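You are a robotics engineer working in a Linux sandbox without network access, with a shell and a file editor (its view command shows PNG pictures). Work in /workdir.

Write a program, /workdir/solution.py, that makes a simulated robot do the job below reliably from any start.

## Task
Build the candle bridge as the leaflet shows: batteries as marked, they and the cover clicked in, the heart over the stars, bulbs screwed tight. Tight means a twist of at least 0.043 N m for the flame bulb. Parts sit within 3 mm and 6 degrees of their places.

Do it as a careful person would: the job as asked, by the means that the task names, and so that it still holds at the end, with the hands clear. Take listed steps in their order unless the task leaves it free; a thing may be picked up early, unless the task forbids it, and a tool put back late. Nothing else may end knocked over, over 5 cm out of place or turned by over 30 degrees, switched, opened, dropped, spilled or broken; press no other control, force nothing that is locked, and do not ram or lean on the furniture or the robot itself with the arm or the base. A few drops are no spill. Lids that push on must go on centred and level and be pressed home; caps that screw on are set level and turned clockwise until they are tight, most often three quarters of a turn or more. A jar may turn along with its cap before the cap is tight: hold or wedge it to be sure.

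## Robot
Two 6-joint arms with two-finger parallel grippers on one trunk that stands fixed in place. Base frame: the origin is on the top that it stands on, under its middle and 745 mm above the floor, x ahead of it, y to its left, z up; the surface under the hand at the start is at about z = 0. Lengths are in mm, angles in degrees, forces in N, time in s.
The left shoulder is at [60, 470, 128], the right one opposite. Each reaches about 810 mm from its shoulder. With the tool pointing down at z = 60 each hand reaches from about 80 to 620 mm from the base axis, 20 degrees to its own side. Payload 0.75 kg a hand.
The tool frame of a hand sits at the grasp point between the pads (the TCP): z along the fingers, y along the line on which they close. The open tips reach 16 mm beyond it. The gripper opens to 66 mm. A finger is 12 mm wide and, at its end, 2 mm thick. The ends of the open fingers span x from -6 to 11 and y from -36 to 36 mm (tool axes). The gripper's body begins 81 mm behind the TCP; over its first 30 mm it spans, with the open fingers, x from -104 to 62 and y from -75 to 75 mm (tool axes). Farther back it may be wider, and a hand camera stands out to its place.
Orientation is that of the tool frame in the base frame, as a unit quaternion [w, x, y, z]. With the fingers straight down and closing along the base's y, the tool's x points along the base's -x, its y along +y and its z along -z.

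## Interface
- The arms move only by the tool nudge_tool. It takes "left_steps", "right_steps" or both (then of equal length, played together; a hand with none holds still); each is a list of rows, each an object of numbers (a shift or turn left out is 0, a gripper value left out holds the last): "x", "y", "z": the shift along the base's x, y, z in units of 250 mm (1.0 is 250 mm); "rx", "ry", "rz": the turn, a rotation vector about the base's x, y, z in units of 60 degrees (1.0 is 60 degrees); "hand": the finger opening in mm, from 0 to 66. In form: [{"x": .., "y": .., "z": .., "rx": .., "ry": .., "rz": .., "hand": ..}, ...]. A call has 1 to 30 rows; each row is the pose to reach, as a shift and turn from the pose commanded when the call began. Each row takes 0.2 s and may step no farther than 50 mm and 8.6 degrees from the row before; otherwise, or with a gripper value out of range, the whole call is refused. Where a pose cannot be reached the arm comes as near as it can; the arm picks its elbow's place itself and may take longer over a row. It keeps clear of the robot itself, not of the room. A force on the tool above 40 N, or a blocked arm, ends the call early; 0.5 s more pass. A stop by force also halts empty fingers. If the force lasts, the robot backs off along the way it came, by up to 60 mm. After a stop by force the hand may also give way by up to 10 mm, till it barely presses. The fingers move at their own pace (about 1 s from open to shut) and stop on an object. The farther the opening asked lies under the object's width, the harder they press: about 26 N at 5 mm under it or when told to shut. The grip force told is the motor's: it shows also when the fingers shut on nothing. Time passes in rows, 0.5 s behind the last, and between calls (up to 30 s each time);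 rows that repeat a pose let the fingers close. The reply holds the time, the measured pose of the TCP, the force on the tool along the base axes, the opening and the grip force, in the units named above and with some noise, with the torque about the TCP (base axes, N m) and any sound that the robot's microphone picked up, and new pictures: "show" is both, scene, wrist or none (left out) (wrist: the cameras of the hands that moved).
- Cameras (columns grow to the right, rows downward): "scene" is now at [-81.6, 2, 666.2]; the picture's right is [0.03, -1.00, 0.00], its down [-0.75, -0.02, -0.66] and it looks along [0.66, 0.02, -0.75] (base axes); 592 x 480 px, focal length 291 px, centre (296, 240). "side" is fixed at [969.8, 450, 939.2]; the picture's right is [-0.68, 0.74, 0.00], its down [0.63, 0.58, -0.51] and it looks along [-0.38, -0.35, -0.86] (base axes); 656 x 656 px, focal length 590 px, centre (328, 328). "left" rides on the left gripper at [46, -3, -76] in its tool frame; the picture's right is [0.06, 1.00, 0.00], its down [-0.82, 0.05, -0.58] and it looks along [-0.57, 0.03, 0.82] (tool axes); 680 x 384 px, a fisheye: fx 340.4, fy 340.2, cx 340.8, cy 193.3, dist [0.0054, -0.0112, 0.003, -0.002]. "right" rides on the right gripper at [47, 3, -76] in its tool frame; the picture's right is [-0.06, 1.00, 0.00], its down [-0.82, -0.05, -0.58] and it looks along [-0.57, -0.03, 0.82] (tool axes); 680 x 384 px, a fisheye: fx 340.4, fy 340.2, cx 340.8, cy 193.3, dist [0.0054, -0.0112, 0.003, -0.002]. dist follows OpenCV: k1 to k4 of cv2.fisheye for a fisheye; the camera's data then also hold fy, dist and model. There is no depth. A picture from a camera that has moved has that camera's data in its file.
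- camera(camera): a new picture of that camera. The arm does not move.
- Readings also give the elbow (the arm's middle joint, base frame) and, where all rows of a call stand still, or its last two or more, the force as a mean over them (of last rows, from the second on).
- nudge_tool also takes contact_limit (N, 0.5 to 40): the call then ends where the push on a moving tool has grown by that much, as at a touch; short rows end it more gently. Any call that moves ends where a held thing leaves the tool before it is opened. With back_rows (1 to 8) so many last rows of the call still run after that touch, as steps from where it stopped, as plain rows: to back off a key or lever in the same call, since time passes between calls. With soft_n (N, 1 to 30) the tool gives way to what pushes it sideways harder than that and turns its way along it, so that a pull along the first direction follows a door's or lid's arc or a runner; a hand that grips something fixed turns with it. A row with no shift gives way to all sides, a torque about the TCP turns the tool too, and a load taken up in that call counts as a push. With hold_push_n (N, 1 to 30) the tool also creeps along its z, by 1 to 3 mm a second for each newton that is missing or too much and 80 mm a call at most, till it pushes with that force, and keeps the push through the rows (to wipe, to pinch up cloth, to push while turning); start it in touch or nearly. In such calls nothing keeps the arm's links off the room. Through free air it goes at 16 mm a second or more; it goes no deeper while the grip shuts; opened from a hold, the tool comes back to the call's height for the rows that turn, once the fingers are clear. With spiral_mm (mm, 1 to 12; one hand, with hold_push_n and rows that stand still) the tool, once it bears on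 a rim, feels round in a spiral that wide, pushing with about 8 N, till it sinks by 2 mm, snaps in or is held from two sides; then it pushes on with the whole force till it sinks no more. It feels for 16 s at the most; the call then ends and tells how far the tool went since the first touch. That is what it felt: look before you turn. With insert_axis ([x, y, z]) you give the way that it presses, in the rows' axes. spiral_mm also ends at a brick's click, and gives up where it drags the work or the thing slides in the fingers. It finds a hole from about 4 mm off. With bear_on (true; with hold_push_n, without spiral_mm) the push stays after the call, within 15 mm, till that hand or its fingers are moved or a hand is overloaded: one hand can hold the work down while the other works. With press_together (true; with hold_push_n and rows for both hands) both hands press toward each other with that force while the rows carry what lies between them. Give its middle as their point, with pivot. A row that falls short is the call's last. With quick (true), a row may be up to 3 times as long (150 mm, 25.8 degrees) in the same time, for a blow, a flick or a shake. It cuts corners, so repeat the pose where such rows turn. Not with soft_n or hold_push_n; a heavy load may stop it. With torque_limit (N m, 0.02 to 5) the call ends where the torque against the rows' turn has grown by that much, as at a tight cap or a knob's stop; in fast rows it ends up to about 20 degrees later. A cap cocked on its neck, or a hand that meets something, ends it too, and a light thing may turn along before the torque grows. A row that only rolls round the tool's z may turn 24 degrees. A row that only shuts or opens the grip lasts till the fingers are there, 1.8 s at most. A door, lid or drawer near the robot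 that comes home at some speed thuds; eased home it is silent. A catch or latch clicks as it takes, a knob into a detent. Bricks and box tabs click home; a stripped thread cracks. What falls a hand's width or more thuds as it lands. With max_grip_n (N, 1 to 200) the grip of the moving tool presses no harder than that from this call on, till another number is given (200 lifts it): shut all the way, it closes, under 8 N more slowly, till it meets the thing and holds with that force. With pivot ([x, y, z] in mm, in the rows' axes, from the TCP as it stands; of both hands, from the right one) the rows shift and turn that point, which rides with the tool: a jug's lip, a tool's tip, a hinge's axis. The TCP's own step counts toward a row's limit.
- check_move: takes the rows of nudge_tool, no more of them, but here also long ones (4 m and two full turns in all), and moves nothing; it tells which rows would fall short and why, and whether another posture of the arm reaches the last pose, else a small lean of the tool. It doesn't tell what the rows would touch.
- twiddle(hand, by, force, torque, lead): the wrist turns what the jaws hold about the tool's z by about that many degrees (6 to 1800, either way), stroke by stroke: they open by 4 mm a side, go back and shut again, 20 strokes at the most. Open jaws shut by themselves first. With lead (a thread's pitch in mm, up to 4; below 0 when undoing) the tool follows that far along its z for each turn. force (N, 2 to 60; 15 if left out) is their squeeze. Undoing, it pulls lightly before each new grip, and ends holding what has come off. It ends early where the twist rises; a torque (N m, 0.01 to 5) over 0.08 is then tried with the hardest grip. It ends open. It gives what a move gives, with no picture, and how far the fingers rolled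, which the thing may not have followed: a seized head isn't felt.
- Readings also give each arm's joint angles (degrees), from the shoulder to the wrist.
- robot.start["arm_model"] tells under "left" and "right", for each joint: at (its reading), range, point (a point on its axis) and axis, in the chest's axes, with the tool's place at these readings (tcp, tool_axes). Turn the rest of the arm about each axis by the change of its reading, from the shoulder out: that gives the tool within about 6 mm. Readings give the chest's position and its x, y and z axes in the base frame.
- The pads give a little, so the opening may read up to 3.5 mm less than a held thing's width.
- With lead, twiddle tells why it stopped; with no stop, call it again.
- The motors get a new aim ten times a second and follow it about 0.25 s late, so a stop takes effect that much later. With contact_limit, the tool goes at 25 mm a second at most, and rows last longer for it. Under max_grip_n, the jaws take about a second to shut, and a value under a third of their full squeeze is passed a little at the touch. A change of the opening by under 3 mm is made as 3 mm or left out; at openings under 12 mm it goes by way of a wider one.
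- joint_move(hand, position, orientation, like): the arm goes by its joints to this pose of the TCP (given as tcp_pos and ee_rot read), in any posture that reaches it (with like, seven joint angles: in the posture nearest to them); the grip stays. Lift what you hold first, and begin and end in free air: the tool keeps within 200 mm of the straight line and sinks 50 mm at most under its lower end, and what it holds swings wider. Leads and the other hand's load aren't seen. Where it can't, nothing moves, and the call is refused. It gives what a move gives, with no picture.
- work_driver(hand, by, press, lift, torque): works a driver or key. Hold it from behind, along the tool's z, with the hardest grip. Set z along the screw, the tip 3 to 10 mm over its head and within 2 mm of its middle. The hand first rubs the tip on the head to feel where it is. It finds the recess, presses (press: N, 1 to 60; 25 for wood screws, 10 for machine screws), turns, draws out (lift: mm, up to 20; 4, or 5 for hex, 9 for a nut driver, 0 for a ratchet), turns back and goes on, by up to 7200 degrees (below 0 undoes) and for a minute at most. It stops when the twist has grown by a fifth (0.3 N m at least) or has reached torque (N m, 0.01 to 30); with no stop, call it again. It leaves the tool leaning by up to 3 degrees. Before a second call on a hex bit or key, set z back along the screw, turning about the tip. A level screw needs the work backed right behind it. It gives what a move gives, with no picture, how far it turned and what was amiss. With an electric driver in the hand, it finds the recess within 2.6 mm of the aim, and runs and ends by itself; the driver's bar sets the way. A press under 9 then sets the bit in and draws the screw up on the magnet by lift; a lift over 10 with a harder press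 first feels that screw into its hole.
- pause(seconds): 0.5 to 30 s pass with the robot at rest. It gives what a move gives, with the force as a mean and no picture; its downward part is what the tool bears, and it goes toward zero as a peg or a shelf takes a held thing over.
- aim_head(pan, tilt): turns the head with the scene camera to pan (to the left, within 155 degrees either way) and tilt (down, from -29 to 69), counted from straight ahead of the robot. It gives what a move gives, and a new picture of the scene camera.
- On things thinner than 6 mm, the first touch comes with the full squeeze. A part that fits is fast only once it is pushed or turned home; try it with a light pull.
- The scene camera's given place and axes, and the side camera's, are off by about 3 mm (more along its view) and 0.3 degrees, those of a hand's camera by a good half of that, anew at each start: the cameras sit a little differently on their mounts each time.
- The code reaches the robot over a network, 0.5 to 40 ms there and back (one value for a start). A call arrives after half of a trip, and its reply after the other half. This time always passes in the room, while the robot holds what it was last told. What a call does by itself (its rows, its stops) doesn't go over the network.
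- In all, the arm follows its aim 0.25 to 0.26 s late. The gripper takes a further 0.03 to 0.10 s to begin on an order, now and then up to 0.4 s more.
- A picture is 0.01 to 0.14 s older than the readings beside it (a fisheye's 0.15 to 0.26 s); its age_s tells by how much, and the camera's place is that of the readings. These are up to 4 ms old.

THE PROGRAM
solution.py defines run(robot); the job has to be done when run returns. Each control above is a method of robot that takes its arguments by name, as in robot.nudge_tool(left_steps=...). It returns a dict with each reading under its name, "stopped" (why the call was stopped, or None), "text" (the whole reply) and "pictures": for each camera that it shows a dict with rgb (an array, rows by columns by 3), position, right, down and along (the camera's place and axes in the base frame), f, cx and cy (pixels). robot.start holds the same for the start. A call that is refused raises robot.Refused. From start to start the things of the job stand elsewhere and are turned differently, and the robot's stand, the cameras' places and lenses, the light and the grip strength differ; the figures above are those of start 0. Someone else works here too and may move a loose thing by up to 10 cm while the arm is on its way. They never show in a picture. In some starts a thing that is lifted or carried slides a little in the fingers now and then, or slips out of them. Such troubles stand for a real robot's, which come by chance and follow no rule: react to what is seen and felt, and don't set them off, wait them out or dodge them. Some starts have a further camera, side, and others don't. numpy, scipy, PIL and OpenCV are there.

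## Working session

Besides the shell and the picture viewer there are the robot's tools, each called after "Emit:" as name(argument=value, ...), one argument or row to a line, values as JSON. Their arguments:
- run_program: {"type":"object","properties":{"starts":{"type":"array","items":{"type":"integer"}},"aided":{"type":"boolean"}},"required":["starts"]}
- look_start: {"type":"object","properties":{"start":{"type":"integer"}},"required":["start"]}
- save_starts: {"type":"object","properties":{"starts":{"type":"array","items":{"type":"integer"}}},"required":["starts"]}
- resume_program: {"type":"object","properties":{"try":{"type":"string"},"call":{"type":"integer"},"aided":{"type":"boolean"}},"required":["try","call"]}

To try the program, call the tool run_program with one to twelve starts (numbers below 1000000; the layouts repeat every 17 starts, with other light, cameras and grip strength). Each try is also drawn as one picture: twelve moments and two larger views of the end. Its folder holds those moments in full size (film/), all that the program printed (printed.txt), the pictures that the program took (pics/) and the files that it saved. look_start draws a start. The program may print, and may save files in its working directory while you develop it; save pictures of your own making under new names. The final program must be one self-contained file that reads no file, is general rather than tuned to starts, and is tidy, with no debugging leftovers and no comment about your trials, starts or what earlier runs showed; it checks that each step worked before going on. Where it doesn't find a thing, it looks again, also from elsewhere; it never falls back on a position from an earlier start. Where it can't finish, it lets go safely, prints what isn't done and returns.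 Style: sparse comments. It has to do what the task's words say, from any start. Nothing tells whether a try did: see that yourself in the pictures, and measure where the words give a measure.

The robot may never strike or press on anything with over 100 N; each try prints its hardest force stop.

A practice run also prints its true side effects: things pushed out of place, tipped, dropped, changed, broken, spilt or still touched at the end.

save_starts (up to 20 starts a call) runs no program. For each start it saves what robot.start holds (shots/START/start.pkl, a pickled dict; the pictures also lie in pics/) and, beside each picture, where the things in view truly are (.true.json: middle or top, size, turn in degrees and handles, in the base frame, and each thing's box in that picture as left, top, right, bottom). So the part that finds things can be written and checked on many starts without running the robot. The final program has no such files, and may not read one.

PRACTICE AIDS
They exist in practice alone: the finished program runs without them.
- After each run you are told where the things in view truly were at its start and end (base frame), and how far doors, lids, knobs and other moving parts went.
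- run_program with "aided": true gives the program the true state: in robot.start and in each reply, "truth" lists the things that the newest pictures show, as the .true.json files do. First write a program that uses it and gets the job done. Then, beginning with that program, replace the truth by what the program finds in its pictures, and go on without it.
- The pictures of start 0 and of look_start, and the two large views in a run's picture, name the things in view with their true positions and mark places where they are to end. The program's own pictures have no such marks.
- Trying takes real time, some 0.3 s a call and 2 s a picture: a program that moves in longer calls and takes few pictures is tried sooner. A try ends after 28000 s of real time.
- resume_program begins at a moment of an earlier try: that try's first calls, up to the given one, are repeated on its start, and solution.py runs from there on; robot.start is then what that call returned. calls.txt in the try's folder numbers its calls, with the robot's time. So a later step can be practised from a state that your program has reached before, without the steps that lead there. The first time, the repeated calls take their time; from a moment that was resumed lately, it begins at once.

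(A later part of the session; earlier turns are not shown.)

```bash
cd /workdir; cat src/30_view.py src/35_find.py
```

```text
# ---------------------------------------------------------------- pictures and fitting

class View:
    """A picture with the pose of its camera and whatever blocks its sight."""

    def __init__(self, picture):
        self.rgb = picture['rgb'].astype(np.float32)
        u, _, v = np.linalg.svd(np.c_[picture['right'], picture['down'], picture['along']])
        self.pose = at(*picture['position'])
        self.pose[:3, :3] = u @ v
        self.f = np.array([picture['f'], picture.get('fy', picture['f'])])
        self.centre = np.array([picture['cx'], picture['cy']]) - .5
        self.dist = picture.get('dist')
        self.log = np.log(cv2.GaussianBlur(self.rgb, (0, 0), .8) + 12)
        self.blocker = Shape()
        self.doubt = np.zeros((6, 0))
        self._slopes = {}

    def _bend(self, t):
        return t * (1 + t * t * np.polyval(self.dist[::-1], t * t))

    def pixels(self, q):
        if self.dist is None:
            return q[..., :2] / np.maximum(q[..., 2:], 1e-3) * self.f + self.centre
        r = np.hypot(q[..., 0], q[..., 1]) + 1e-9
        t = np.minimum(np.arctan2(r, q[..., 2]), 1.5)
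        return q[..., :2] * (self._bend(t) / r)[..., None] * self.f + self.centre

    def project(self, points):
        return self.pixels(carry(inv(self.pose), points))

    def mm_per_px(self, q):
        return np.linalg.norm(q, axis=-1) / self.f[0]

    def rays(self, uv):
        m = (np.asarray(uv, float) - self.centre) / self.f
        r = np.linalg.norm(m, axis=-1, keepdims=True) + 1e-9
        t = np.arctan(r) if self.dist is None else r
        for _ in range(0 if self.dist is None else 4):
            t = t + r - self._bend(t)
        return np.concatenate([m / r * np.sin(t), np.cos(t)], -1) @ self.pose[:3, :3].T

    def on_level(self, uv, z):
        d = self.rays(uv)
        return pos(self.pose) + d * (z - self.pose[2, 3]) / np.minimum(d[..., 2:], -.02)

    def inside(self, uv, rim=4):
        h, w = self.rgb.shape[:2]
        ok = (uv[..., 0] > rim) & (uv[..., 0] < w - 1 - rim) & (uv[..., 1] > rim) & (uv[..., 1] < h - 1 - rim)
        return ok if self.dist is None else ok & (np.linalg.norm(uv - self.centre, axis=-1) < 355)

    def clear(self, q):
        """Which points (camera frame) the picture can show."""
        return self.inside(self.pixels(q)) & ~self.blocker.hides(np.zeros(3), q, spare=0, grow=1.2)

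    def slopes(self, blur):
        if blur not in self._slopes:
            smooth = cv2.GaussianBlur(self.log, (0, 0), blur)
            self._slopes[blur] = [np.gradient(smooth, axis=a) * 2.5 * np.hypot(blur, 1.3) for a in (1, 0)]
        return self._slopes[blur]

    def sample(self, image, uv):
        uv = uv.astype(np.float32)
        return cv2.remap(image, uv[..., 0], uv[..., 1], cv2.INTER_LINEAR, borderMode=cv2.BORDER_REPLICATE)


class Fit:
    """Fits a shape to a view. The columns of `slack` are the one-sigma twists that its pose may take."""

    def __init__(self, view, shape, pose, slack, camera=True, search=True):
        self.view, self.shape, self.prior = view, shape, pose
        self.doubt = view.doubt if camera else np.zeros((6, 0))
        self.k = self.doubt.shape[1]
        self.slack = slack
        self.basis = np.c_[-lever(pos(pose) - pos(view.pose)) @ self.doubt, slack]
        self.z = np.zeros(self.basis.shape[1])
        self.information = np.zeros((len(self.z),) * 2)
        self.seen = self.matched = 0
        self.scatter = np.inf
        best = None
        for z in self._starts() if search else [self.z]:
            self.z = z
            for reach in (7, 5, 3.5, 2.5, 2.5):
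                self._refine(reach)
            merit = self.matched - .4 * self.seen - self.z @ self.z
            if best is None or merit > best[0]:
                best = merit, self.z, self.information, self.seen, self.matched, self.scatter
        _, self.z, self.information, self.seen, self.matched, self.scatter = best
        self.camera, self.pose = self._poses(self.z)
        self.share = self.matched / max(self.seen, 1)

    def _poses(self, z):
        return (twisted(self.view.pose, self.doubt @ z[:self.k]), twisted(self.prior, self.slack @ z[self.k:]))

    def _edges(self, z, everywhere=False):
        camera, pose = self._poses(z)
        T = inv(camera) @ pose
        p, out, kind = self.shape.edges(pos(inv(T)))
        q, out = carry(T, p), out @ T[:3, :3].T
        keep = self.view.inside(self.view.pixels(q), -30) if everywhere else self.view.clear(q)
        q, out, kind = q[keep], out[keep], kind[keep]
        R = camera[:3, :3]
        arm = (q - pos(T)) @ R.T
        basis = np.c_[-lever(pos(pose) - pos(camera)) @ self.doubt, self.slack]
        moves = basis[None, :3] + np.cross(basis[3:].T[None] * RAD, arm[:, None]).transpose(0, 2, 1)
        return q, out, kind, np.einsum('ji,njk->nik', R, moves)

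    def _starts(self):
        """Promising poses from a random search over the prior, narrowed in rounds."""
        view, rng = self.view, np.random.default_rng(0)
        q, out, kind, moves = self._edges(self.z, everywhere=True)
        if len(q) < 6:
            return [self.z]
        pick = rng.permutation(len(q))[:220]
        q, out, kind, moves = q[pick], out[pick], kind[pick], moves[pick]
        uv, mix = view.pixels(q), MIXES[np.where(kind == ANY, LIGHT, kind)]
        normal = unit(view.pixels(q + .2 * out) - uv)
        grid = np.stack(np.meshgrid(np.arange(0, view.rgb.shape[1], 4.), np.arange(0, view.rgb.shape[0], 4.)), -1)
        rays = view.rays(grid.reshape(-1, 2)) @ view.pose[:3, :3]
        usable = view.clear(rays * np.median(np.linalg.norm(q, axis=1))).reshape(grid.shape[:2]).astype(np.float32)
        sensitivity = (view.pixels(q[:, None] + .02 * moves.transpose(0, 2, 1)) - uv[:, None]) / .02
        gain, axes = np.linalg.eigh(np.einsum('nia,nja->ij', sensitivity, sensitivity) / len(q))
        gain = np.sqrt(np.maximum(gain, 1e-9))
        if gain.max() < 1.5:
            return [self.z]

        def score(zs, blur):
            p = view.pixels(q + np.einsum('nik,sk->sni', moves, zs))
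            gx, gy = (np.einsum('snc,nc->sn', view.sample(g, p), mix) for g in view.slopes(blur))
            rise = -(gx * normal[:, 0] + gy * normal[:, 1])
            rise = np.where(kind == ANY, abs(rise), rise)
            rise = np.clip((rise - .6 * abs(gx * normal[:, 1] - gy * normal[:, 0])) / .3, 0, 1)
            ok = view.sample(usable, p / 4) * view.inside(p)
            return (rise * ok + .25 * (1 - ok)).mean(1) - .004 * (zs * zs).sum(1)

        live = gain > .7
        zs = (rng.normal(size=(int(np.clip(60 * gain.max(), 300, 3000)), len(gain))) * 1.3 * live) @ axes.T
        starts = zs[:0]
        for blur, step in ((5., 7.), (5., 5.), (3., 3.5), (3., 2.5), (1.5, 2.), (1.5, 0.)):
            if blur > gain.max() and step:
                continue
            order = np.argsort(-score(zs, blur))
            starts = []
            for z in zs[order[:400]]:
                if len(starts) < 12 and all(norm((z - s) @ axes * gain) > 3 + step for s in starts):
                    starts.append(z)
            noise = rng.normal(size=(70 * len(starts), len(gain))) * np.minimum(step / gain, .8) * live
            zs = np.vstack([starts, np.repeat(starts, 70, 0) + noise @ axes.T])
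        return starts[:3]

    def _offsets(self, q, out, kind, reach):
        """How far out (px) the picture's edge lies from each model point, and how sure that is."""
        view = self.view
        t = np.arange(-reach - 4, reach + 4.1, .5)
        uv = view.pixels(q[:, None] + out[:, None] * (view.mm_per_px(q)[:, None] * t)[..., None])
        slope = -gaussian_filter1d(view.sample(view.log, uv), 1.5, axis=1, order=1) * 8
        rise = np.where(kind[:, None] == ANY, .5 * np.linalg.norm(slope, axis=2),
                        np.einsum('ntc,nc->nt', slope, MIXES[kind]))
        peak = (rise[:, 8:-8] >= rise[:, 7:-9]) & (rise[:, 8:-8] >= rise[:, 9:-7])
        merit = np.minimum(rise[:, 8:-8], .5) * peak * np.exp(-.5 * (t[8:-8] / reach) ** 2)
        rows, i = np.arange(len(q)), merit.argmax(1) + 8
        strength = np.where(merit.max(1) > 0, rise[rows, i], 0)

        # The edge lies where the colour changes fastest between the colours on its two sides.
        colour = view.sample(view.rgb, uv)
        change = unit(colour[rows, i + 5] - colour[rows, i - 5])
        steep = gaussian_filter1d(np.einsum('ntc,nc->nt', colour, change), 2., order=1)
        i = i - 3 + steep[rows[:, None], i[:, None] + np.arange(-3, 4)].argmax(1)
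        a, b, c = steep[rows, i - 1], steep[rows, i], steep[rows, i + 1]
        offset = t[i] + .25 * np.clip((a - c) / np.minimum(a - 2 * b + c, -1e-6), -1, 1)
        return offset, np.clip((strength - .05) / .1, 0, 1)

    def _refine(self, reach):
        q, out, kind, moves = self._edges(self.z)
        self.seen, self.matched = len(q), 0
        if len(q) < 4:
            return
        offset, sure = self._offsets(q, out, kind, reach)
        J = np.einsum('ni,nik->nk', out, moves) / self.view.mm_per_px(q)[:, None]
        step, spread = np.zeros(len(self.z)), reach / 4
        for _ in range(6):
            miss = offset - J @ step
            weight = sure / (1 + (miss / spread) ** 2) ** 2 / (1.5 * spread) ** 2
            self.information = J.T @ (weight[:, None] * J)
            step = np.linalg.solve(self.information + np.eye(len(step)), J.T @ (weight * offset) - self.z)
        self.z = self.z + step
        miss = abs(offset - J @ step)
        good = (sure > .3) & (miss < 1.2)
        self.matched = int(good.sum())
        self.scatter = float(np.sqrt(np.mean(miss[good] ** 2))) if good.any() else np.inf

    def good(self, share=.55, count=20):
        return self.share >= share and self.matched >= count


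def slack(shift=0., rise=0., tilt=0., spin=0.):
    """Twists for a thing that stands on a level surface."""
    return np.diag([shift, shift, rise, tilt, tilt, spin])

# ---------------------------------------------------------------- finding things by colour

def coloured(log, name):
    """Which pixels (log R, G, B) have a thing's colour."""
    warm, yellow, light = log[..., 0] - log[..., 1], log[..., 1] - log[..., 2], log.mean(-1)
    return {'red': (warm > .48) & (yellow < .62 * warm),
            'green': (warm < .01) & (yellow > .08) & (yellow < .5),
            'blue': (warm < .04) & (yellow < -.04),
            'gold': (yellow > .6) & (warm < .8 * yellow),
            'grey': (abs(warm - .07) < .08) & (abs(yellow - .08) < .11) & (light > 3.7) & (light < 4.7),
            'pale': (abs(warm - .07) < .09) & (yellow < .28) & (yellow > .03),
            'white': (abs(warm - .07) < .09) & (yellow < .28) & (yellow > .03) & (light > 4.6)}[name]


def scan(view, colour, level, long, wide, yaws, xs=(230, 720), ys=(-620, 620), cell=4.):
    """The pose at which a level rectangle best covers a colour, and how well it does."""
    x, y = np.meshgrid(np.arange(*xs, cell), np.arange(*ys, cell))
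    uv = view.project(np.stack([x, y, 0 * x + level], -1))
    mask = (coloured(view.sample(view.log, uv), colour) & view.inside(uv)).astype(np.float32)
    r = int(np.hypot(long, wide) / 2 / cell) + 6
    grid = np.stack(np.meshgrid(*[np.arange(-r, r + 1) * cell] * 2), -1)
    best = -np.inf, None
    for yaw in yaws:
        out = (abs(grid @ turn(Z * yaw)[:2, :2]) - (long / 2, wide / 2)).max(-1)
        kernel = ((out < 0) - .7 * ((out >= 0) & (out < 20))) / (out < 0).sum()
        score = cv2.filter2D(mask, -1, kernel.astype(np.float32), borderType=cv2.BORDER_CONSTANT)
        i = np.unravel_index(score.argmax(), score.shape)
        if score[i] > best[0]:
            best = score[i], flat(x[i], y[i], 0, yaw)
    return best[1], best[0]
```

```bash
cd /workdir; cat src/40_arm.py
```

```text
# ---------------------------------------------------------------- arms

UPPER, FORE, HAND, BEND, STRETCH = 305.85, 300., 199.9, 11.227, 600.
JOINT_LOW, JOINT_HIGH = np.array([-120, -70, 14, -170, 8, -171]), np.array([120, 68, 160, 170, 123, 171])
MOUNTS = {'left': at(46.6, -2.65, -76.1) @ turn([-28.06, -26.42, 83.62]),
          'right': at(46.9, 2.45, -76.3) @ turn([-26.9, -28.45, 90.22])}
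WANDER = np.array([1.2, 1.2, 1.2, .3, .3, .3])
STILL = np.array([.025, .12, .12, .08, .08, .12])
SOFTNESS = np.array([0, 12., 14., 40., 40., 0]) / 1000
OPEN = 66.


class Trouble(Exception):
    """A step went wrong in a way that calls for a fresh look."""


def links(q):
    """Frames at the elbow, the wrist and the grasp point, from the shoulder."""
    elbow = turn(Z * q[0]) @ turn(Y * (q[1] + BEND)) @ at(z=UPPER)
    wrist = elbow @ turn(Y * (q[2] - BEND)) @ at(z=FORE)
    return elbow, wrist, wrist @ turn(Z * q[3]) @ turn(Y * q[4]) @ turn(Z * q[5]) @ at(z=HAND)


def joints(T):
    w = carry(T, -Z * HAND)
    d = np.clip(norm(w), 100, UPPER + FORE - .01)
    shoulder = angle_between(w, Z) - np.arccos((d * d + UPPER ** 2 - FORE ** 2) / (2 * d * UPPER)) / RAD - BEND
    elbow = 180 - np.arccos((UPPER ** 2 + FORE ** 2 - d * d) / (2 * UPPER * FORE)) / RAD + BEND
    M = (turn(Z * heading(w)) @ turn(Y * (shoulder + elbow))).T @ T
    return np.array([heading(w), shoulder, elbow, heading(M[:3, 2]), angle_between(M[:3, 2], Z),
                     heading((-M[2, 0], M[2, 1]))])


def jacobian(q):
    T = links(q)[2]
    return np.array([twist_between(T, links(q + d * 1e-3)[2]) * 1e3 for d in np.eye(6)]).T


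def lag(q, way, weight=0.):
    """How far each joint's command must lead it, against weight and friction, when it moves that way."""
    elbow, wrist, tool = (pos(T) @ turn(Z * q[0])[:3, 0] for T in links(q))
    out = (elbow + wrist) / 2
    up = np.array([.17, -.5, .05, .13, .12, .15])
    down = -np.array([.17, .9 + .003 * out, .85, .13, .3, .15])
    return (up + down) / 2 + way * (up - down) / 2 + weight * jacobian(q)[2] * SOFTNESS


def line(A, B, step=30.):
    """Poses from A to B, easing in and out."""
    w = twist_between(A, B)
    n = int(np.ceil(1.5 * max(norm(w[:3]) / step, norm(w[3:]) / min(6., step / 2), 1)))
    return [twisted(A, w * s * s * (3 - 2 * s)) for s in np.arange(1, n + 1) / n]


def hand_points(opening):
    """Points on the hull of the gripper, in the tool frame."""
    fingers = np.vstack(finger_shape(opening).corners)
    between = (fingers.reshape(-1, 2, 4, 3) * np.array([.6, .4])[:, None, None]).sum(1).reshape(-1, 3)
    rail = [(x, y, z) for x in (-45, -10, 26, 62) for y in range(-75, 76, 25) for z in (-81, -111)]
    block = [(x, y, z) for x in (-104, -85, -65) for y in (-36, -12, 12, 36) for z in (-81, -111, -150)]
    return np.vstack([fingers, between, rail, block])


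class Arm:
    """One arm. Poses given to it and taken from it are true ones: it learns its own errors from its camera."""

    def __init__(self, robot, side):
        self.robot, self.side = robot, side
        start = robot.start
        self.base = at(*np.add(start['arm_model'][side]['point'][1], np.round(start['chest position'])))
        self.mirror = np.array([-1, 1, 1, -1, 1, -1]) if side == 'left' else np.ones(6)
        # Joint offsets, the camera's place on its mount, and a twist for what these leave unexplained nearby.
        self.errors = np.zeros(18)
        self.covariance = np.diag(np.r_[1.5, 1.2, 1.5, 3, 2.5, 2.5, 1.6, 1.6, 1.6, .15, .15, .15, WANDER] ** 2)
        self.q, self.command, self.weight = None, None, 0.
        self.held, self.grip = None, None
        self.mounted = False
        self.take(start)
        self.rest()

    # ---- state

    def take(self, reply):
        w, x, y, z = reply[self.side + '_ee_rot']
        T = at(*reply[self.side + '_tcp_pos'])
        T[:3, :3] = Rotation.from_quat([x, y, z, w]).as_matrix()
        q = np.delete(reply[self.side + '_joint angles'], 2) * self.mirror
        sureness = np.array([.5, .5, .5, .9, .9, .9])
        J, miss = jacobian(q) * sureness[:, None], twist_between(self.base @ links(q)[2], T) * sureness
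        q = q + np.linalg.solve(J.T @ J + np.eye(6), J.T @ miss)
        if self.q is not None:
            w = twist_between(links(self.q)[2], links(q)[2])
            keep = np.r_[np.ones(12), np.full(6, np.exp(-(norm(w[:3]) + 2 * norm(w[3:])) / 400))]
            self.errors *= keep
            self.covariance *= np.outer(keep, keep)
            self.covariance[12:, 12:] += np.diag(WANDER ** 2 * (1.01 - keep[12:] ** 2))
        self.q, self.reply, self.opening = q, reply, reply[self.side + '_opening']

    def _tool(self, errors):
        return twisted(self.base @ links(self.q + errors[:6])[2], errors[12:])

    def _camera(self, errors):
        return self._tool(errors) @ twisted(MOUNTS[self.side], errors[6:12])

    @property
    def pose(self):
        return self._tool(self.errors)

    @property
    def mount(self):
        return twisted(MOUNTS[self.side], self.errors[6:12])

    def joints_for(self, T):
        return joints(inv(self.base) @ twisted(T, -self.errors[12:])) - self.errors[:6]

    def stretch(self, T):
        """The distance from shoulder to wrist, as the motors would read it, or in truth if that is more."""
        true = norm(carry(T, -Z * HAND) - pos(self.base))
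        return max(true, norm(pos(links(self.joints_for(T))[1])))

    def reaches(self, T, spare=0.):
        q = self.joints_for(T)
        return self.stretch(T) <= STRETCH - spare and bool(np.all((q > JOINT_LOW) & (q < JOINT_HIGH)))

    def within(self, T, spare=6.):
        """T, drawn toward the shoulder as far as its height requires."""
        for _ in range(6):
            over = self.stretch(T) - STRETCH + spare
            if over > 0:
                T = shifted(T, unit((pos(self.base) - carry(T, -Z * HAND)) * (1, 1, 0)) * (over + .5))
        return T

    def hull(self, T, opening=None, load=True):
        """Centres and radii of balls that stand for the arm, the gripper and what it holds."""
        elbow, wrist, _ = (self.base @ frame for frame in links(joints(inv(self.base) @ T)))
        bend = carry(elbow @ turn(-Y * BEND), -X * 60)
        chain = [pos(self.base), bend, pos(elbow), pos(wrist), carry(T, -Z * 135)]
        arm = np.vstack([np.linspace(a, b, n)[1:] for a, b, n in zip(chain, chain[1:], (7, 3, 8, 3))])
        hand = hand_points(self.opening if opening is None else opening)
        if self.held and load:
            hand = np.vstack([hand, carry(self.grip, np.vstack(self.held.shape.corners))])
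        return np.vstack([arm, carry(T, hand)]), np.r_[np.full(len(arm), 38.), np.zeros(len(hand))]

    # ---- seeing

    def look(self):
        picture = self.robot.camera(camera=self.side)['pictures'][self.side]
        view = View(picture)
        view.arm, view.pose = self, self._camera(self.errors)
        view.blocker = Shape().add(finger_shape(self.opening), inv(self.mount))
        view.slopes_of_camera = np.array([twist_between(view.pose, self._camera(self.errors + d * 1e-3)) * 1e3
                                          for d in np.eye(18)]).T
        J = view.slopes_of_camera
        view.doubt = np.linalg.cholesky(J @ self.covariance @ J.T + np.diag([.2, .2, .2, .06, .06, .06]) ** 2)
        return view

    def learn(self, fit):
        """Takes in what a fit has shown about the camera's pose."""
        view = fit.view
        after = np.linalg.inv(np.eye(len(fit.z)) + fit.information)[:6, :6]
        gain = self.covariance @ view.slopes_of_camera.T @ np.linalg.inv(view.doubt.T)
        self.errors = self.errors + gain @ fit.z[:6]
        self.covariance = self.covariance - gain @ (np.eye(6) - after) @ gain.T
        view.pose, view.doubt = self._camera(self.errors), np.zeros((6, 0))
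        return view.pose @ inv(fit.camera) @ fit.pose

    def find_fingertips(self):
        """Measures where the camera sits on the hand, from the open fingers in its picture."""
        view = self.look()
        view.pose, view.blocker = self.mount, Shape()
        view.doubt = np.linalg.cholesky(self.covariance[6:12, 6:12])
        fit = Fit(view, fingertip_shape(self.opening), np.eye(4), np.zeros((6, 0)))
        if fit.good(.75):
            view.slopes_of_camera = np.eye(18)[6:12]
            self.learn(fit)
            self.mounted = True

    # ---- moving

    def _rows(self, commands, hand):
        rows, last = [], self.command
        for command in commands:
            w = twist_between(last, command)
            n = int(np.ceil(max(norm(w[:3]) / 48, norm(w[3:]) / 8.3, 1e-6)))
            rows += [twisted(last, w * (k + 1) / n) for k in range(n)]
            last = command
        for i in range(0, len(rows), 20 if len(rows) > 30 else 30):
            part = rows[i:i + (20 if len(rows) > 30 else 30)]
            steps = [dict(zip(('x', 'y', 'z', 'rx', 'ry', 'rz'),
                              map(float, twist_between(self.command, row) / (250, 250, 250, 60, 60, 60))))
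                     for row in part]
            yield part[-1], [dict(step, hand=float(hand)) for step in steps] if hand is not None else steps

    def _lead(self, q, way):
        return self.base @ links(q + lag(q, way, self.weight))[2]

    def rest(self):
        """Lets the arm rest where it is, with no push. This also makes its command known again."""
        self.command = self._lead(self.q, 0)
        x, y, z, w = Rotation.from_matrix(self.command[:3, :3]).as_quat().tolist()
        self.take(self.robot.joint_move(hand=self.side, position=pos(self.command).tolist(), orientation=[w, x, y, z],
                                        like=list(self.reply[self.side + '_joint angles'])))

    def send(self, commands, hand=None, **options):
        """Plays raw commands; tells whether they ran to their end."""
        for end, steps in self._rows(commands, hand):
            self.take(self.robot.nudge_tool(**{self.side + '_steps': steps}, **options))
            if self.reply['stopped']:
                self.rest()
                return False
            self.command = end
        return True

    def glide(self, *goals, step=30., hand=None, hold=2, **options):
        """Straight lines through the goals, each joint led by its lag; the move may end in touch."""
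        poses = [self.pose]
        for goal in goals:
            poses += line(poses[-1], goal, step)
        path = [self.joints_for(T) for T in poses[1:]]
        commands, last, way = [], self.q, np.zeros(6)
        for q in path:
            moves = abs(q - last) > STILL
            way, last = np.where(moves, np.sign(q - last), way), np.where(moves, q, last)
            commands.append(self._lead(q, way))
        return self.send(commands + commands[-1:] * hold, hand, **options)

    def go(self, *goals, step=30., hand=None):
        """The same through free air."""
        if not self.glide(*goals, step=step, hand=hand):
            raise Trouble(f'the {self.side} arm was stopped on its way')

    def settle(self, T, across=.4, upright=1.5, tries=10):
        """Homes in on T through free air; joints that are in place are left idle in their play."""
        goal = self.joints_for(T)
        for _ in range(tries):
            miss = twist_between(self.pose, T)
            if norm(miss[:2]) < across and abs(miss[2]) < upright and norm(miss[3:]) < across + .15:
                return True
            need = goal - self.q
            way = np.sign(need) * (abs(need) > STILL)
            lead = joints(inv(self.base) @ self.command) - self.q
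            edge = lag(goal, .85 * way, self.weight)
            lead = np.where(way * lead > way * edge, lead, edge)
            if not self.send([self.base @ links(np.where(way, goal, self.q) + lead)[2]] * 3):
                raise Trouble(f'the {self.side} arm was stopped on its way')
        return False

    def fingers(self, opening, **options):
        self.send([self.command] * 3, opening, **options)
```

```bash
cd /workdir; cat src/45_bench.py src/50_job.py; cat dev/devlib.py dev/logger.py dev/x3.py dev/build.sh
```

```text
# ---------------------------------------------------------------- the bench: what is where, and how to get there

class Thing:
    def __init__(self, kind, shape, pose, doubt=6.):
        self.kind, self.shape, self.pose, self.doubt = kind, shape, pose, doubt


class Bench:
    def __init__(self, robot):
        self.robot = robot
        self.left, self.right = Arm(robot, 'left'), Arm(robot, 'right')
        self.things = []

    def add(self, kind, shape, pose, doubt=6.):
        self.things.append(Thing(kind, shape, pose, doubt))
        return self.things[-1]

    def obstacles(self, skip=(), table=True):
        room = Shape().box((-2000, -2000, -50), (2000, 2000, 0)) if table else Shape()
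        for thing in self.things:
            if thing not in skip and thing is not self.left.held and thing is not self.right.held:
                room.add(thing.shape, thing.pose, edges=False)
        return room

    def clearance(self, arm, poses, skip=(), opening=None, load=True):
        hulls = [arm.hull(T, opening, load) for T in poses]
        points, radii = np.array([h[0] for h in hulls]), hulls[0][1]
        return (self.obstacles(skip).gap(points) - radii).min(1)

    def route(self, arm, goal, margin=22.):
        """Corner poses of a clear way to the goal: straight, or else up, across and down."""
        start = arm.pose
        ends = self.clearance(arm, [start, goal])
        best = -np.inf, None
        for height in (None, *np.arange(max(start[2, 3], goal[2, 3]), 400, 25)):
            tops = [] if height is None else [arm.within(shifted(T, Z * (height - T[2, 3]))) for T in (start, goal)]
            corners = [start, *tops, goal]
            poses = [T for a, b in zip(corners, corners[1:]) for T in line(a, b, 40)]
            rolls = np.array([arm.joints_for(T)[[3, 5]] for T in [start, *poses]])
            if abs(np.diff(rolls, axis=0)).max() > 60 or not all(arm.reaches(T, -4) for T in poses):
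                continue
            near = [np.array([norm(pos(T) - pos(end)) for T in poses]) for end in (start, goal)]
            need = np.minimum(np.minimum(ends[0] - 1 + .15 * near[0], ends[1] - 1 + .15 * near[1]), margin)
            spare = (self.clearance(arm, poses) - need).min()
            if spare > best[0]:
                best = spare, corners[1:]
            if spare >= 0:
                break
        if best[0] < -margin / 2:
            raise Trouble(f'no clear way for the {arm.side} arm')
        return best[1]

    def travel(self, arm, goal, hand=None):
        if hand is not None and abs(hand - arm.opening) > 1.5:
            arm.fingers(hand)
        arm.go(*self.route(arm, goal), step=45.)

    def park(self, arm):
        self.travel(arm, at(310, arm.base[1, 3] * 1.08, 300) @ downward(0))

    def head_view(self):
        return View(self.robot.camera(camera='scene')['pictures']['scene'])

    def sight(self, arm, thing, shape=None, view=None, give=None, share=.5, count=25):
        """Fits a thing in the arm's picture and updates its pose and the arm's calibration."""
        view = view or arm.look()
        shape = shape or thing.shape
        fit = Fit(view, shape, thing.pose, slack(thing.doubt, .2, .05, thing.doubt / 3) if give is None else give)
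        if not fit.good(share, count):
            return None
        thing.pose = arm.learn(fit) if fit.k else fit.pose
        thing.doubt = 3.
        return fit
# ---------------------------------------------------------------- the job

def up(T, height):
    return shifted(T, Z * height)


class Job(Bench):
    def survey(self):
        for arm in (self.left, self.right):
            arm.go(arm.within(up(arm.pose, 330 - arm.pose[2, 3])))
            arm.go(at(310, arm.base[1, 3] * 1.08, 300) @ downward(0), step=45.)
            arm.find_fingertips()
        v = self.head_view()

        def find(shape, colour, level, long, wide, yaws, off=np.eye(4), **k):
            T, _ = scan(v, colour, level, long, wide, yaws, **k)
            return Fit(v, shape, T @ off, slack(10, 0, 0, 3)).pose
        self.plinth = self.add('plinth', plinth_shape(), find(plinth_shape(), 'red', 30, 336, 90, range(0, 180, 4)))
        self.ltray = self.add('tray', tray_shape(), find(tray_shape(), 'green', 8, 340, 250, range(-44, 46, 3), ys=(100, 700)))
        self.rtray = self.add('tray', tray_shape(), find(tray_shape(), 'green', 8, 340, 250, range(-44, 46, 3), ys=(-700, 0)))
        self.leaflet = self.add('leaflet', leaflet_shape(), find(leaflet_shape(), 'pale', 0, 188, 420, range(-20, 21, 2), at(94, 0, 0), xs=(0, 330), ys=(-420, 420)))
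        L, R = self.ltray.pose, self.rtray.pose
        self.cells = [self.add('cell', cell_shape(), R @ flat(x, 74, 17, 90)) for x in (-25, 45, 115)]
        self.cover = self.add('cover', cover_shape(), R @ at(0, -10, 8))
        self.arch = self.add('arch', arch_shape(), R @ flat(0, -86.5, 22.5, 180))
        self.rings, self.sleeves, self.bulbs = ([self.add(k, s(), L @ at(64 * i, y, 4)) for i in range(-2, 3)] for k, s, y in (('ring', ring_shape, -75), ('sleeve', sleeve_shape, 0), ('bulb', bulb_shape, 75)))

    # ---- handling

    def least_tilt(self, arm, poses, tilts=range(0, 42, 2), spare=16.):
        """The first tilt at which the arm reaches all of poses(tilt) with ease."""
        for ease in (spare, 4.):
            for tilt in tilts:
                if all(arm.reaches(T, ease) for T in poses(tilt)):
                    return tilt
        raise Trouble(f'out of reach of the {arm.side} arm')

    def need(self, arm, thing, **options):
        fit = self.sight(arm, thing, **options)
        if fit is None:
            raise Trouble(f'the {thing.kind} is not in sight')
        return fit

    def grasp(self, arm, thing, hold, opening, width, above, squeeze=200, weight=0.):
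        """Takes a thing; hold() gives the tool's pose for it as it was last seen."""
        self.travel(arm, arm.within(up(hold(), above + 45)), hand=OPEN)
        self.need(arm, thing)
        arm.go(up(hold(), above), step=20.)
        self.need(arm, thing)
        arm.fingers(opening)
        arm.settle(up(hold(), above), 1., 3.)
        arm.go(up(hold(), 4), step=12.)
        arm.settle(hold(), .6, 1.2, tries=6)
        arm.fingers(0, max_grip_n=squeeze)
        if not width - 4.5 < arm.opening < width + 2:
            raise Trouble(f'missed the {thing.kind}')
        grip = inv(arm.pose) @ thing.pose
        planned = inv(hold()) @ thing.pose
        grip[1, 3] = planned[1, 3]
        arm.held, arm.grip, arm.weight = thing, grip, weight

    def inspect(self, arm, view=None, shape=None, share=.5, count=20):
        """Measures how the held thing sits in the fingers."""
        view = view or arm.look()
        T = arm.pose
        give = lever(pos(T @ arm.grip) - pos(T)) @ np.kron(np.eye(2), T[:3, :3]) @ np.diag([2, .5, 2, 1.5, 3, 1.5])
        fit = Fit(view, shape or arm.held.shape, T @ arm.grip, give, camera=False)
        if not fit.good(share, count):
            raise Trouble(f'the {arm.held.kind} is not in the fingers')
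        arm.grip = inv(T) @ fit.pose
        view.blocker.add(arm.held.shape, inv(view.pose) @ fit.pose, edges=False)
        return view

    def release(self, arm, opening):
        arm.held.pose = arm.pose @ arm.grip
        arm.held, arm.weight = None, 0.
        arm.fingers(opening)

    # ---- the plinth

    def berth(self, side):
        """The plinth's pose along the leaflet's foot, as far toward one arm as there is room."""
        room = self.obstacles(skip=[self.plinth], table=False)
        rim = np.array([(x, y, z) for x in np.linspace(-168, 168, 29) for y in np.linspace(-38, 38, 7) for z in (1, 12)])
        T = self.leaflet.pose @ flat(38 + 13, 0, 0, 90)
        T = T @ at(x=(self.ltray.pose[1, 3] + self.rtray.pose[1, 3]) / 2 - T[1, 3])
        for _ in range(100):
            if room.gap(carry(T @ at(x=side * 2), rim)).min() < 11:
                break
            T = T @ at(x=side * 2)
        return T

    def carry_plinth(self):
        arm, plinth, goal = self.left, self.plinth, self.berth(-1)

        def handle(pose, tilt):
            return pose @ at(0, -33.1, 35) @ downward(180, tilt) @ at(-2.5)
        tilt = self.least_tilt(arm, lambda t: [up(handle(T, t), 35) for T in (plinth.pose, goal)])
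        self.grasp(arm, plinth, lambda: handle(plinth.pose, tilt), 26, 9.8, 35, weight=4.5)
        arm.go(up(arm.pose, 16), step=6.)
        self.note('lifted', arm)
        self.inspect(arm)
        arm.go(up(handle(goal, tilt), 16), step=12.)
        self.note('moved', arm)
        self.inspect(arm)
        arm.glide(handle(goal, tilt), step=6.)
        self.note('down', arm)
        self.release(arm, 26)
        arm.go(up(arm.pose, 45), step=15.)
        plinth.pose, plinth.doubt = goal, 6.
        arm.fingers(OPEN)
        self.need(arm, plinth)
        self.park(arm)

    # ---- batteries

    def fit_cell(self, cell, seat):
        arm, plinth = self.right, self.plinth

        def handle(pose, tilt):
            return flat(*pos(pose), yaw_of(pose)) @ downward(0, tilt) @ at(-2.5, 0, -11)

        def place():
            return plinth.pose @ at(seat, 0, SEAT_Z)
        tilt = self.least_tilt(arm, lambda t: [up(handle(place(), t), 45)])
        self.grasp(arm, cell, lambda: handle(cell.pose, tilt), 42, 26, 40, weight=.7)
        arm.go(up(arm.pose, 45), step=15.)
        self.inspect(arm)
        self.travel(arm, arm.within(up(place() @ inv(arm.grip), 75)))
        self.need(arm, plinth, view=self.inspect(arm))
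        arm.go(up(place() @ inv(arm.grip), 40), step=15.)
        self.need(arm, plinth, view=self.inspect(arm))
        arm.settle(up(place() @ inv(arm.grip), 30))
        goal = place() @ inv(arm.grip)
        for h in (24, 20, 16, 12, 8, 4):
            arm.glide(up(goal, h), step=3.)
            self.note(f'h {h} miss {twist_between(goal, arm.pose)}', arm)
            arm.look()
            if arm.pose[2, 3] > goal[2, 3] + h + 5:
                break
        arm.rest()
        self.release(arm, 31)
        self.note('released', arm)
        arm.go(up(arm.pose, 35), step=10.)
        arm.look()
        arm.fingers(0)
        tip = place() @ at(z=13) @ downward(0, tilt) @ at(-2.5, 0, -17)
        arm.go(up(tip, 22), step=10.)
        arm.settle(up(tip, 22), .8, 3)
        for n in (6, 12, 18, 25):
            arm.send([arm.command] * 10, hold_push_n=n)
            self.note(f'push {n} miss {twist_between(tip, arm.pose)}', arm)
        arm.rest()
        arm.go(up(tip, 50), step=10.)
        arm.fingers(OPEN)
        arm.look()
        cell.pose = place()
import pickle, time
np.set_printoptions(precision=1, suppress=True, linewidth=200)
_LOG = open('notes.txt', 'w')
def say(*a):
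    print(*a, file=_LOG); _LOG.flush()
def state(arm, tag=''):
    r = arm.reply; T = arm.pose
    say(tag, arm.side, 'at', pos(T), 'F', np.array(r.get(arm.side + '_mean force', r[arm.side + '_wrist_force'])), 'tq', r[arm.side + '_torque'], 'open', arm.opening, r[arm.side + '_gripper_force'], r['stopped'], [l for l in r['text'].split('\n') if 'sound' in l.lower() or 'click' in l.lower()])
def truth(robot, name=None):
    r = robot.camera(camera='side' if 'side' in robot.start['pictures'] else 'scene')
    return [(t['name'], t['centre'], t['yaw'], t['tilt']) for t in r.get('truth', []) if name is None or name in t['name']]
_nfit = [0]
_fit_init = Fit.__init__
def _logged_fit(self, view, shape, pose, slack, camera=True, search=True):
    _fit_init(self, view, shape, pose, slack, camera, search)
    _nfit[0] += 1
    im = (255 * (view.rgb[:, :, ::-1] / 255.) ** .75).astype(np.uint8); im = cv2.resize(im, None, fx=2, fy=2, interpolation=cv2.INTER_CUBIC)
    q, out, kind, _ = self._edges(self.z)
    if len(q) >= 4:
        off, sure = self._offsets(q, out, kind, 2.5)
        for u, ok in zip(view.pixels(q), (sure > .3) & (abs(off) < 1.2)):
            cv2.circle(im, tuple(int(v) for v in np.round(((u + .5) * 2 - .5) * 8)), 8, (0, 255, 0) if ok else (0, 0, 255), -1, cv2.LINE_AA, 3)
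    import sys
    who = sys._getframe(1).f_code.co_name + '<' + sys._getframe(2).f_code.co_name
    text = '%d %s %d/%d' % (_nfit[0], who, self.matched, self.seen)
    cv2.putText(im, text, (5, im.shape[0] - 10), 0, .8, (255, 255, 255), 2)
    cv2.imwrite('fit%03d.jpg' % _nfit[0], im, [1, 85])
    say('   fit', text, 'sc %.2f' % self.scatter, 'moved', twist_between(pose, self.pose), 'cam', twist_between(view.pose, self.camera))
Fit.__init__ = _logged_fit

def _note(self, tag, arm=None):
    if arm: state(arm, tag)
    else: say(tag)
    if _AIDED[0]: say('      truth', [t for t in truth(self.robot) if t[0] in _WATCH])
Job.note = _note
_AIDED = [False]; _WATCH = set()
def save(job, name):
    r = job.robot; job.robot = job.left.robot = job.right.robot = None
    _dump(job, name)
    job.robot = job.left.robot = job.right.robot = r
    say('CHECKPOINT', name, 'calls', r.n, 't', max(job.left.reply['t'], job.right.reply['t']))
class _P(pickle.Pickler):
    def persistent_id(self, o):
        return o.__name__ if isinstance(o, type) and o.__name__ in ('Job', 'Arm', 'Thing', 'Shape') else None
    def reducer_override(self, o):
        if type(o).__name__ in ('Job', 'Arm', 'Thing', 'Shape'): return (__import__('copyreg')._reconstructor, (type(o), object, None), o.__dict__)
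        return NotImplemented
class _U(pickle.Unpickler):
    def persistent_load(self, n): return globals()[n]
def _dump(job, name):
    with open(name + '.ckpt', 'wb') as f: _P(f).dump(job)
def load(robot, path):
    job = _U(open('/workdir/runs/' + path + '.ckpt', 'rb')).load(); job.robot = job.left.robot = job.right.robot = robot
    return job
def begin(robot):
    _AIDED[0] = 'truth' in robot.start
    return _Logged(robot)

import pickle as _pk, time as _tm
class _Logged:
    def __init__(s, robot):
        s._r = robot; s.start = robot.start; s.Refused = robot.Refused; s._f = open('log.pkl', 'wb'); s.n = 0
        _pk.dump(('start', {}, robot.start), s._f)
    def note(s, tag, **k):
        _pk.dump(('note:' + tag, k, None), s._f); s._f.flush()
    def __getattr__(s, name):
        fn = getattr(s._r, name)
        def call(**k):
            rep = fn(**k); s.n += 1
            _pk.dump((name, k, rep), s._f); s._f.flush()
            return rep
        return call
def run(robot):
    j = Job(begin(robot)); j.survey(); save(j, 'survey')
    _WATCH.add('candle plinth'); j.carry_plinth(); j.note('parked %s %s' % (pos(j.plinth.pose), yaw_of(j.plinth.pose))); save(j, 'plinth')
    _WATCH.add('blue battery'); j.fit_cell(j.cells[0], 61); j.note('done')
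#!/bin/bash
# build.sh            -> final solution;  build.sh exp.py -> library + logger + experiment
cd /workdir
out=solution.py; : > $out
for f in src/*.py; do cat $f >> $out; printf '\n\n' >> $out; done
if [ -n "$1" ]; then cat dev/logger.py dev/devlib.py $1 >> $out; else python3 - <<'P'
s=open('/workdir/solution.py').read().rstrip('\n')+'\n'; open('/workdir/solution.py','w').write(s)
P
fi
python3 -m py_compile $out && echo built
```

View /workdir/start0/pics/000_side.png

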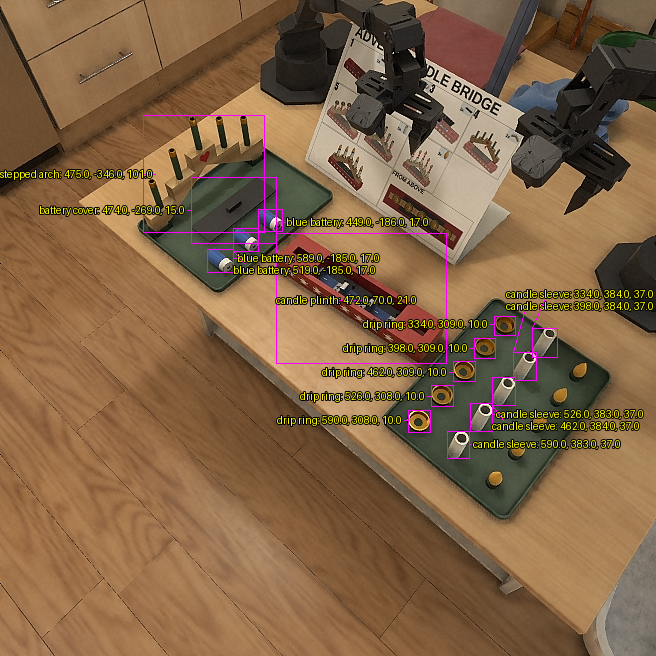

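View /workdir/start0/pics/000_scene.png

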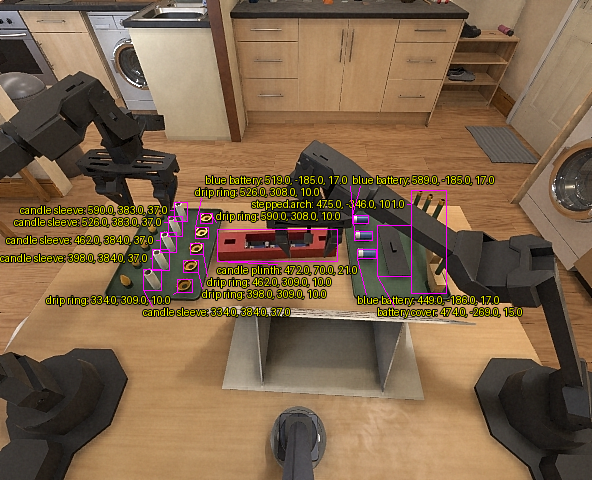

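```bash
cd /workdir; cat dev/tools.py dev/lg.py; cat runs/011_start0/calls.txt | cut -c1-160 | sed -n 1,100p
```

```text
import sys,glob,pickle,json,time
sys.path.insert(0,'/workdir/dev')
from lg import readlog
for _f in sorted(glob.glob('/workdir/src/*.py')): exec(compile(open(_f).read(),_f,'exec'))
np.set_printoptions(precision=2,suppress=True,linewidth=220)
COL=[(0,0,255),(255,255,255),(255,0,255),(255,128,0),(0,255,255),(0,255,0),(255,255,0),(200,255,200),(128,128,255)]
def draw(view,items,s=1,gamma=.75,text=None,block=False):
    im=(255*(view.rgb[:,:,::-1]/255.)**gamma).astype(np.uint8)
    if block:
        g=np.stack(np.meshgrid(np.arange(im.shape[1]*1.),np.arange(im.shape[0]*1.)),-1)[::2,::2]
        m=view.clear(view.rays(g.reshape(-1,2))@view.pose[:3,:3]*200).reshape(g.shape[:2]).astype(np.uint8)
        cs,_=cv2.findContours(m,cv2.RETR_LIST,cv2.CHAIN_APPROX_NONE); cv2.drawContours(im,[c*2 for c in cs],-1,(0,255,0),1)
    if s!=1: im=cv2.resize(im,None,fx=s,fy=s,interpolation=cv2.INTER_CUBIC)
    for it in items:
        if isinstance(it,Fit): shape,T=it.shape,inv(it.camera)@it.pose
        else: shape,T=it[0],inv(view.pose)@it[1]
        p,o,k=shape.edges(pos(inv(T))); q=carry(T,p); ok=view.clear(q)
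        for u,kk in zip(view.pixels(q[ok]),k[ok]): cv2.circle(im,tuple(int(v) for v in np.round(((u+.5)*s-.5)*8)),8,(0,255,0) if isinstance(it,Fit) else COL[kk],-1,cv2.LINE_AA,3)
    if text: cv2.putText(im,text,(3,14),0,.5,(0,0,0),3); cv2.putText(im,text,(3,14),0,.5,(255,255,255),1)
    return im
def sheet(ims,cols,name='/workdir/tmp/a.png'):
    H=max(i.shape[0] for i in ims);W=max(i.shape[1] for i in ims)
    ims=[cv2.copyMakeBorder(i,0,H-i.shape[0],0,W-i.shape[1],0) for i in ims]
    while len(ims)%cols: ims.append(ims[0]*0)
    cv2.imwrite(name,np.vstack([np.hstack(ims[i:i+cols]) for i in range(0,len(ims),cols)]))
def rect_im(view,T,xr,yr,s=4,gamma=.7):
    x,y=np.meshgrid(np.arange(xr[0],xr[1],1/s),np.arange(yr[1],yr[0],-1/s))
    uv=view.project(carry(T,np.stack([x,y,0*x],-1))).astype(np.float32)
    im=np.clip(cv2.remap(view.rgb[:,:,::-1].copy(),uv[...,0],uv[...,1],cv2.INTER_CUBIC),0,255); im=(255*(im/255.)**gamma).astype(np.uint8)
    st=5 if s>=6 else 10
    for v in range(int(np.ceil(xr[0]/st)*st),int(xr[1]),st):
        a=int((v-xr[0])*s); cv2.line(im,(a,0),(a,6),(0,255,0))
        if v%(2*st)==0: cv2.putText(im,str(v),(a-8,18),0,.35,(0,255,0))
    for v in range(int(np.ceil(yr[0]/st)*st),int(yr[1]),st):
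        a=int((yr[1]-v)*s); cv2.line(im,(0,a),(6,a),(0,255,0)); cv2.putText(im,str(v),(8,a+3),0,.35,(0,255,0))
    return im

from scipy.spatial import cKDTree
def refine(make,theta,obs,sigma=3.,iters=6,reach0=5,verbose=True):
    """obs: list of (view, pose, slack, camera, extra); make(theta, extra)->Shape"""
    theta=np.array(theta,float); t0=theta.copy(); sigma=np.broadcast_to(sigma,theta.shape); fits=[None]*len(obs)
    for it in range(iters):
        H=np.diag(1/sigma**2); g=-(theta-t0)/sigma**2; reach=max(2.5,reach0-it); tot=[0,0]
        for i,(v,pose,sl,cam,extra) in enumerate(obs):
            sh=make(theta,extra)
            if fits[i] is None: fits[i]=Fit(v,sh,pose,sl,cam)
            f=fits[i]; f.shape=sh; f._refine(reach); f._refine(reach); f.camera,f.pose=f._poses(f.z)
            q,out,kind,moves=f._edges(f.z)
            if len(q)<8: continue
            off,sure=f._offsets(q,out,kind,reach); mm=v.mm_per_px(q); tot[0]+=f.matched; tot[1]+=f.seen
            Jz=np.einsum('ni,nik->nk',out,moves)/mm[:,None]; T=inv(f.camera)@f.pose; Jt=[]
            for j in range(len(theta)):
                t=theta.copy(); t[j]+=.01; p=carry(T,make(t,extra).edges(pos(inv(T)))[0]); d,k=cKDTree(p).query(q)
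                Jt.append(np.where(d<.05,((p[k]-q)*out).sum(1),0)/.01/mm)
            Jt=np.array(Jt).T; sp=reach/4; w=sure/(1+(off/sp)**2)**2/(1.5*sp)**2
            A=Jz.T@(w[:,None]*Jz)+np.eye(Jz.shape[1]); B=Jz.T@(w[:,None]*Jt); gz=Jz.T@(w*off)-f.z
            H+=Jt.T@(w[:,None]*Jt)-B.T@np.linalg.solve(A,B); g+=Jt.T@(w*off)-B.T@np.linalg.solve(A,gz)
        theta+=np.linalg.solve(H,g)*1.3
        if verbose: print(it,theta,tot)
    print('sd',np.sqrt(np.diag(np.linalg.inv(H))))
    return theta,fits
import pickle
def readlog(d):
    out=[]
    with open(d+'/log.pkl','rb') as f:
        while True:
            try: out.append(pickle.load(f))
            except Exception: return out
1 0.8 s joint_move
2 1.5 s joint_move
3 2.8 s nudge_tool
4 5.4 s nudge_tool
5 5.4 s camera
6 8.0 s nudge_tool
7 11.9 s nudge_tool
8 12.0 s camera
9 12.2 s camera
10 18.7 s nudge_tool
11 18.7 s camera
12 20.9 s nudge_tool
13 20.9 s camera
14 22.9 s nudge_tool
15 24.6 s nudge_tool
16 25.7 s nudge_tool
17 26.8 s nudge_tool
18 28.4 s nudge_tool
19 30.1 s nudge_tool
20 30.1 s camera
21 30.1 s camera
22 35.5 s nudge_tool
23 35.5 s camera
24 35.5 s camera
25 37.7 s nudge_tool
26 37.7 s camera
27 39.0 s nudge_tool
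28 40.9 s nudge_tool
29 42.7 s nudge_tool
30 42.7 s camera
31 49.0 s nudge_tool
32 49.0 s camera
33 53.8 s nudge_tool
34 57.5 s nudge_tool
35 57.6 s camera
36 59.5 s nudge_tool
37 59.5 s camera
38 61.3 s nudge_tool
39 62.4 s nudge_tool
40 64.3 s nudge_tool
41 65.4 s nudge_tool
42 66.6 s nudge_tool
43 67.7 s nudge_tool
44 68.8 s nudge_tool
45 69.9 s nudge_tool
46 71.0 s nudge_tool
47 72.6 s nudge_tool
48 74.5 s nudge_tool
49 74.5 s camera
50 77.9 s nudge_tool
51 77.9 s camera
52 80.1 s nudge_tool
53 80.1 s camera
54 81.7 s nudge_tool
55 82.9 s nudge_tool
56 84.0 s nudge_tool
57 85.1 s nudge_tool
58 86.2 s nudge_tool
59 87.3 s nudge_tool
60 88.5 s nudge_tool
61 89.6 s nudge_tool
62 90.7 s nudge_tool
63 91.8 s nudge_tool
64 93.6 s nudge_tool
65 93.6 s camera
66 93.6 s camera
67 95.0 s nudge_tool
68 95.0 s camera
69 95.0 s camera
70 96.6 s nudge_tool
71 96.6 s camera
72 96.6 s camera
73 98.2 s nudge_tool
74 98.2 s camera
75 98.2 s camera
76 100.0 s nudge_tool
77 100.0 s camera
78 100.0 s camera
79 101.5 s nudge_tool
80 101.6 s camera
81 101.6 s camera
82 102.4 s joint_move
83 103.7 s nudge_tool
84 103.7 s camera
85 105.8 s nudge_tool
86 105.9 s camera
87 107.4 s nudge_tool
88 108.7 s nudge_tool
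89 111.2 s nudge_tool
90 111.3 s camera
91 113.8 s nudge_tool
92 113.8 s camera
93 116.4 s nudge_tool
94 116.4 s camera
95 118.9 s nudge_tool
96 118.9 s camera
97 119.7 s joint_move
98 123.1 s nudge_tool
99 125.0 s nudge_tool
100 125.0 s camera
```

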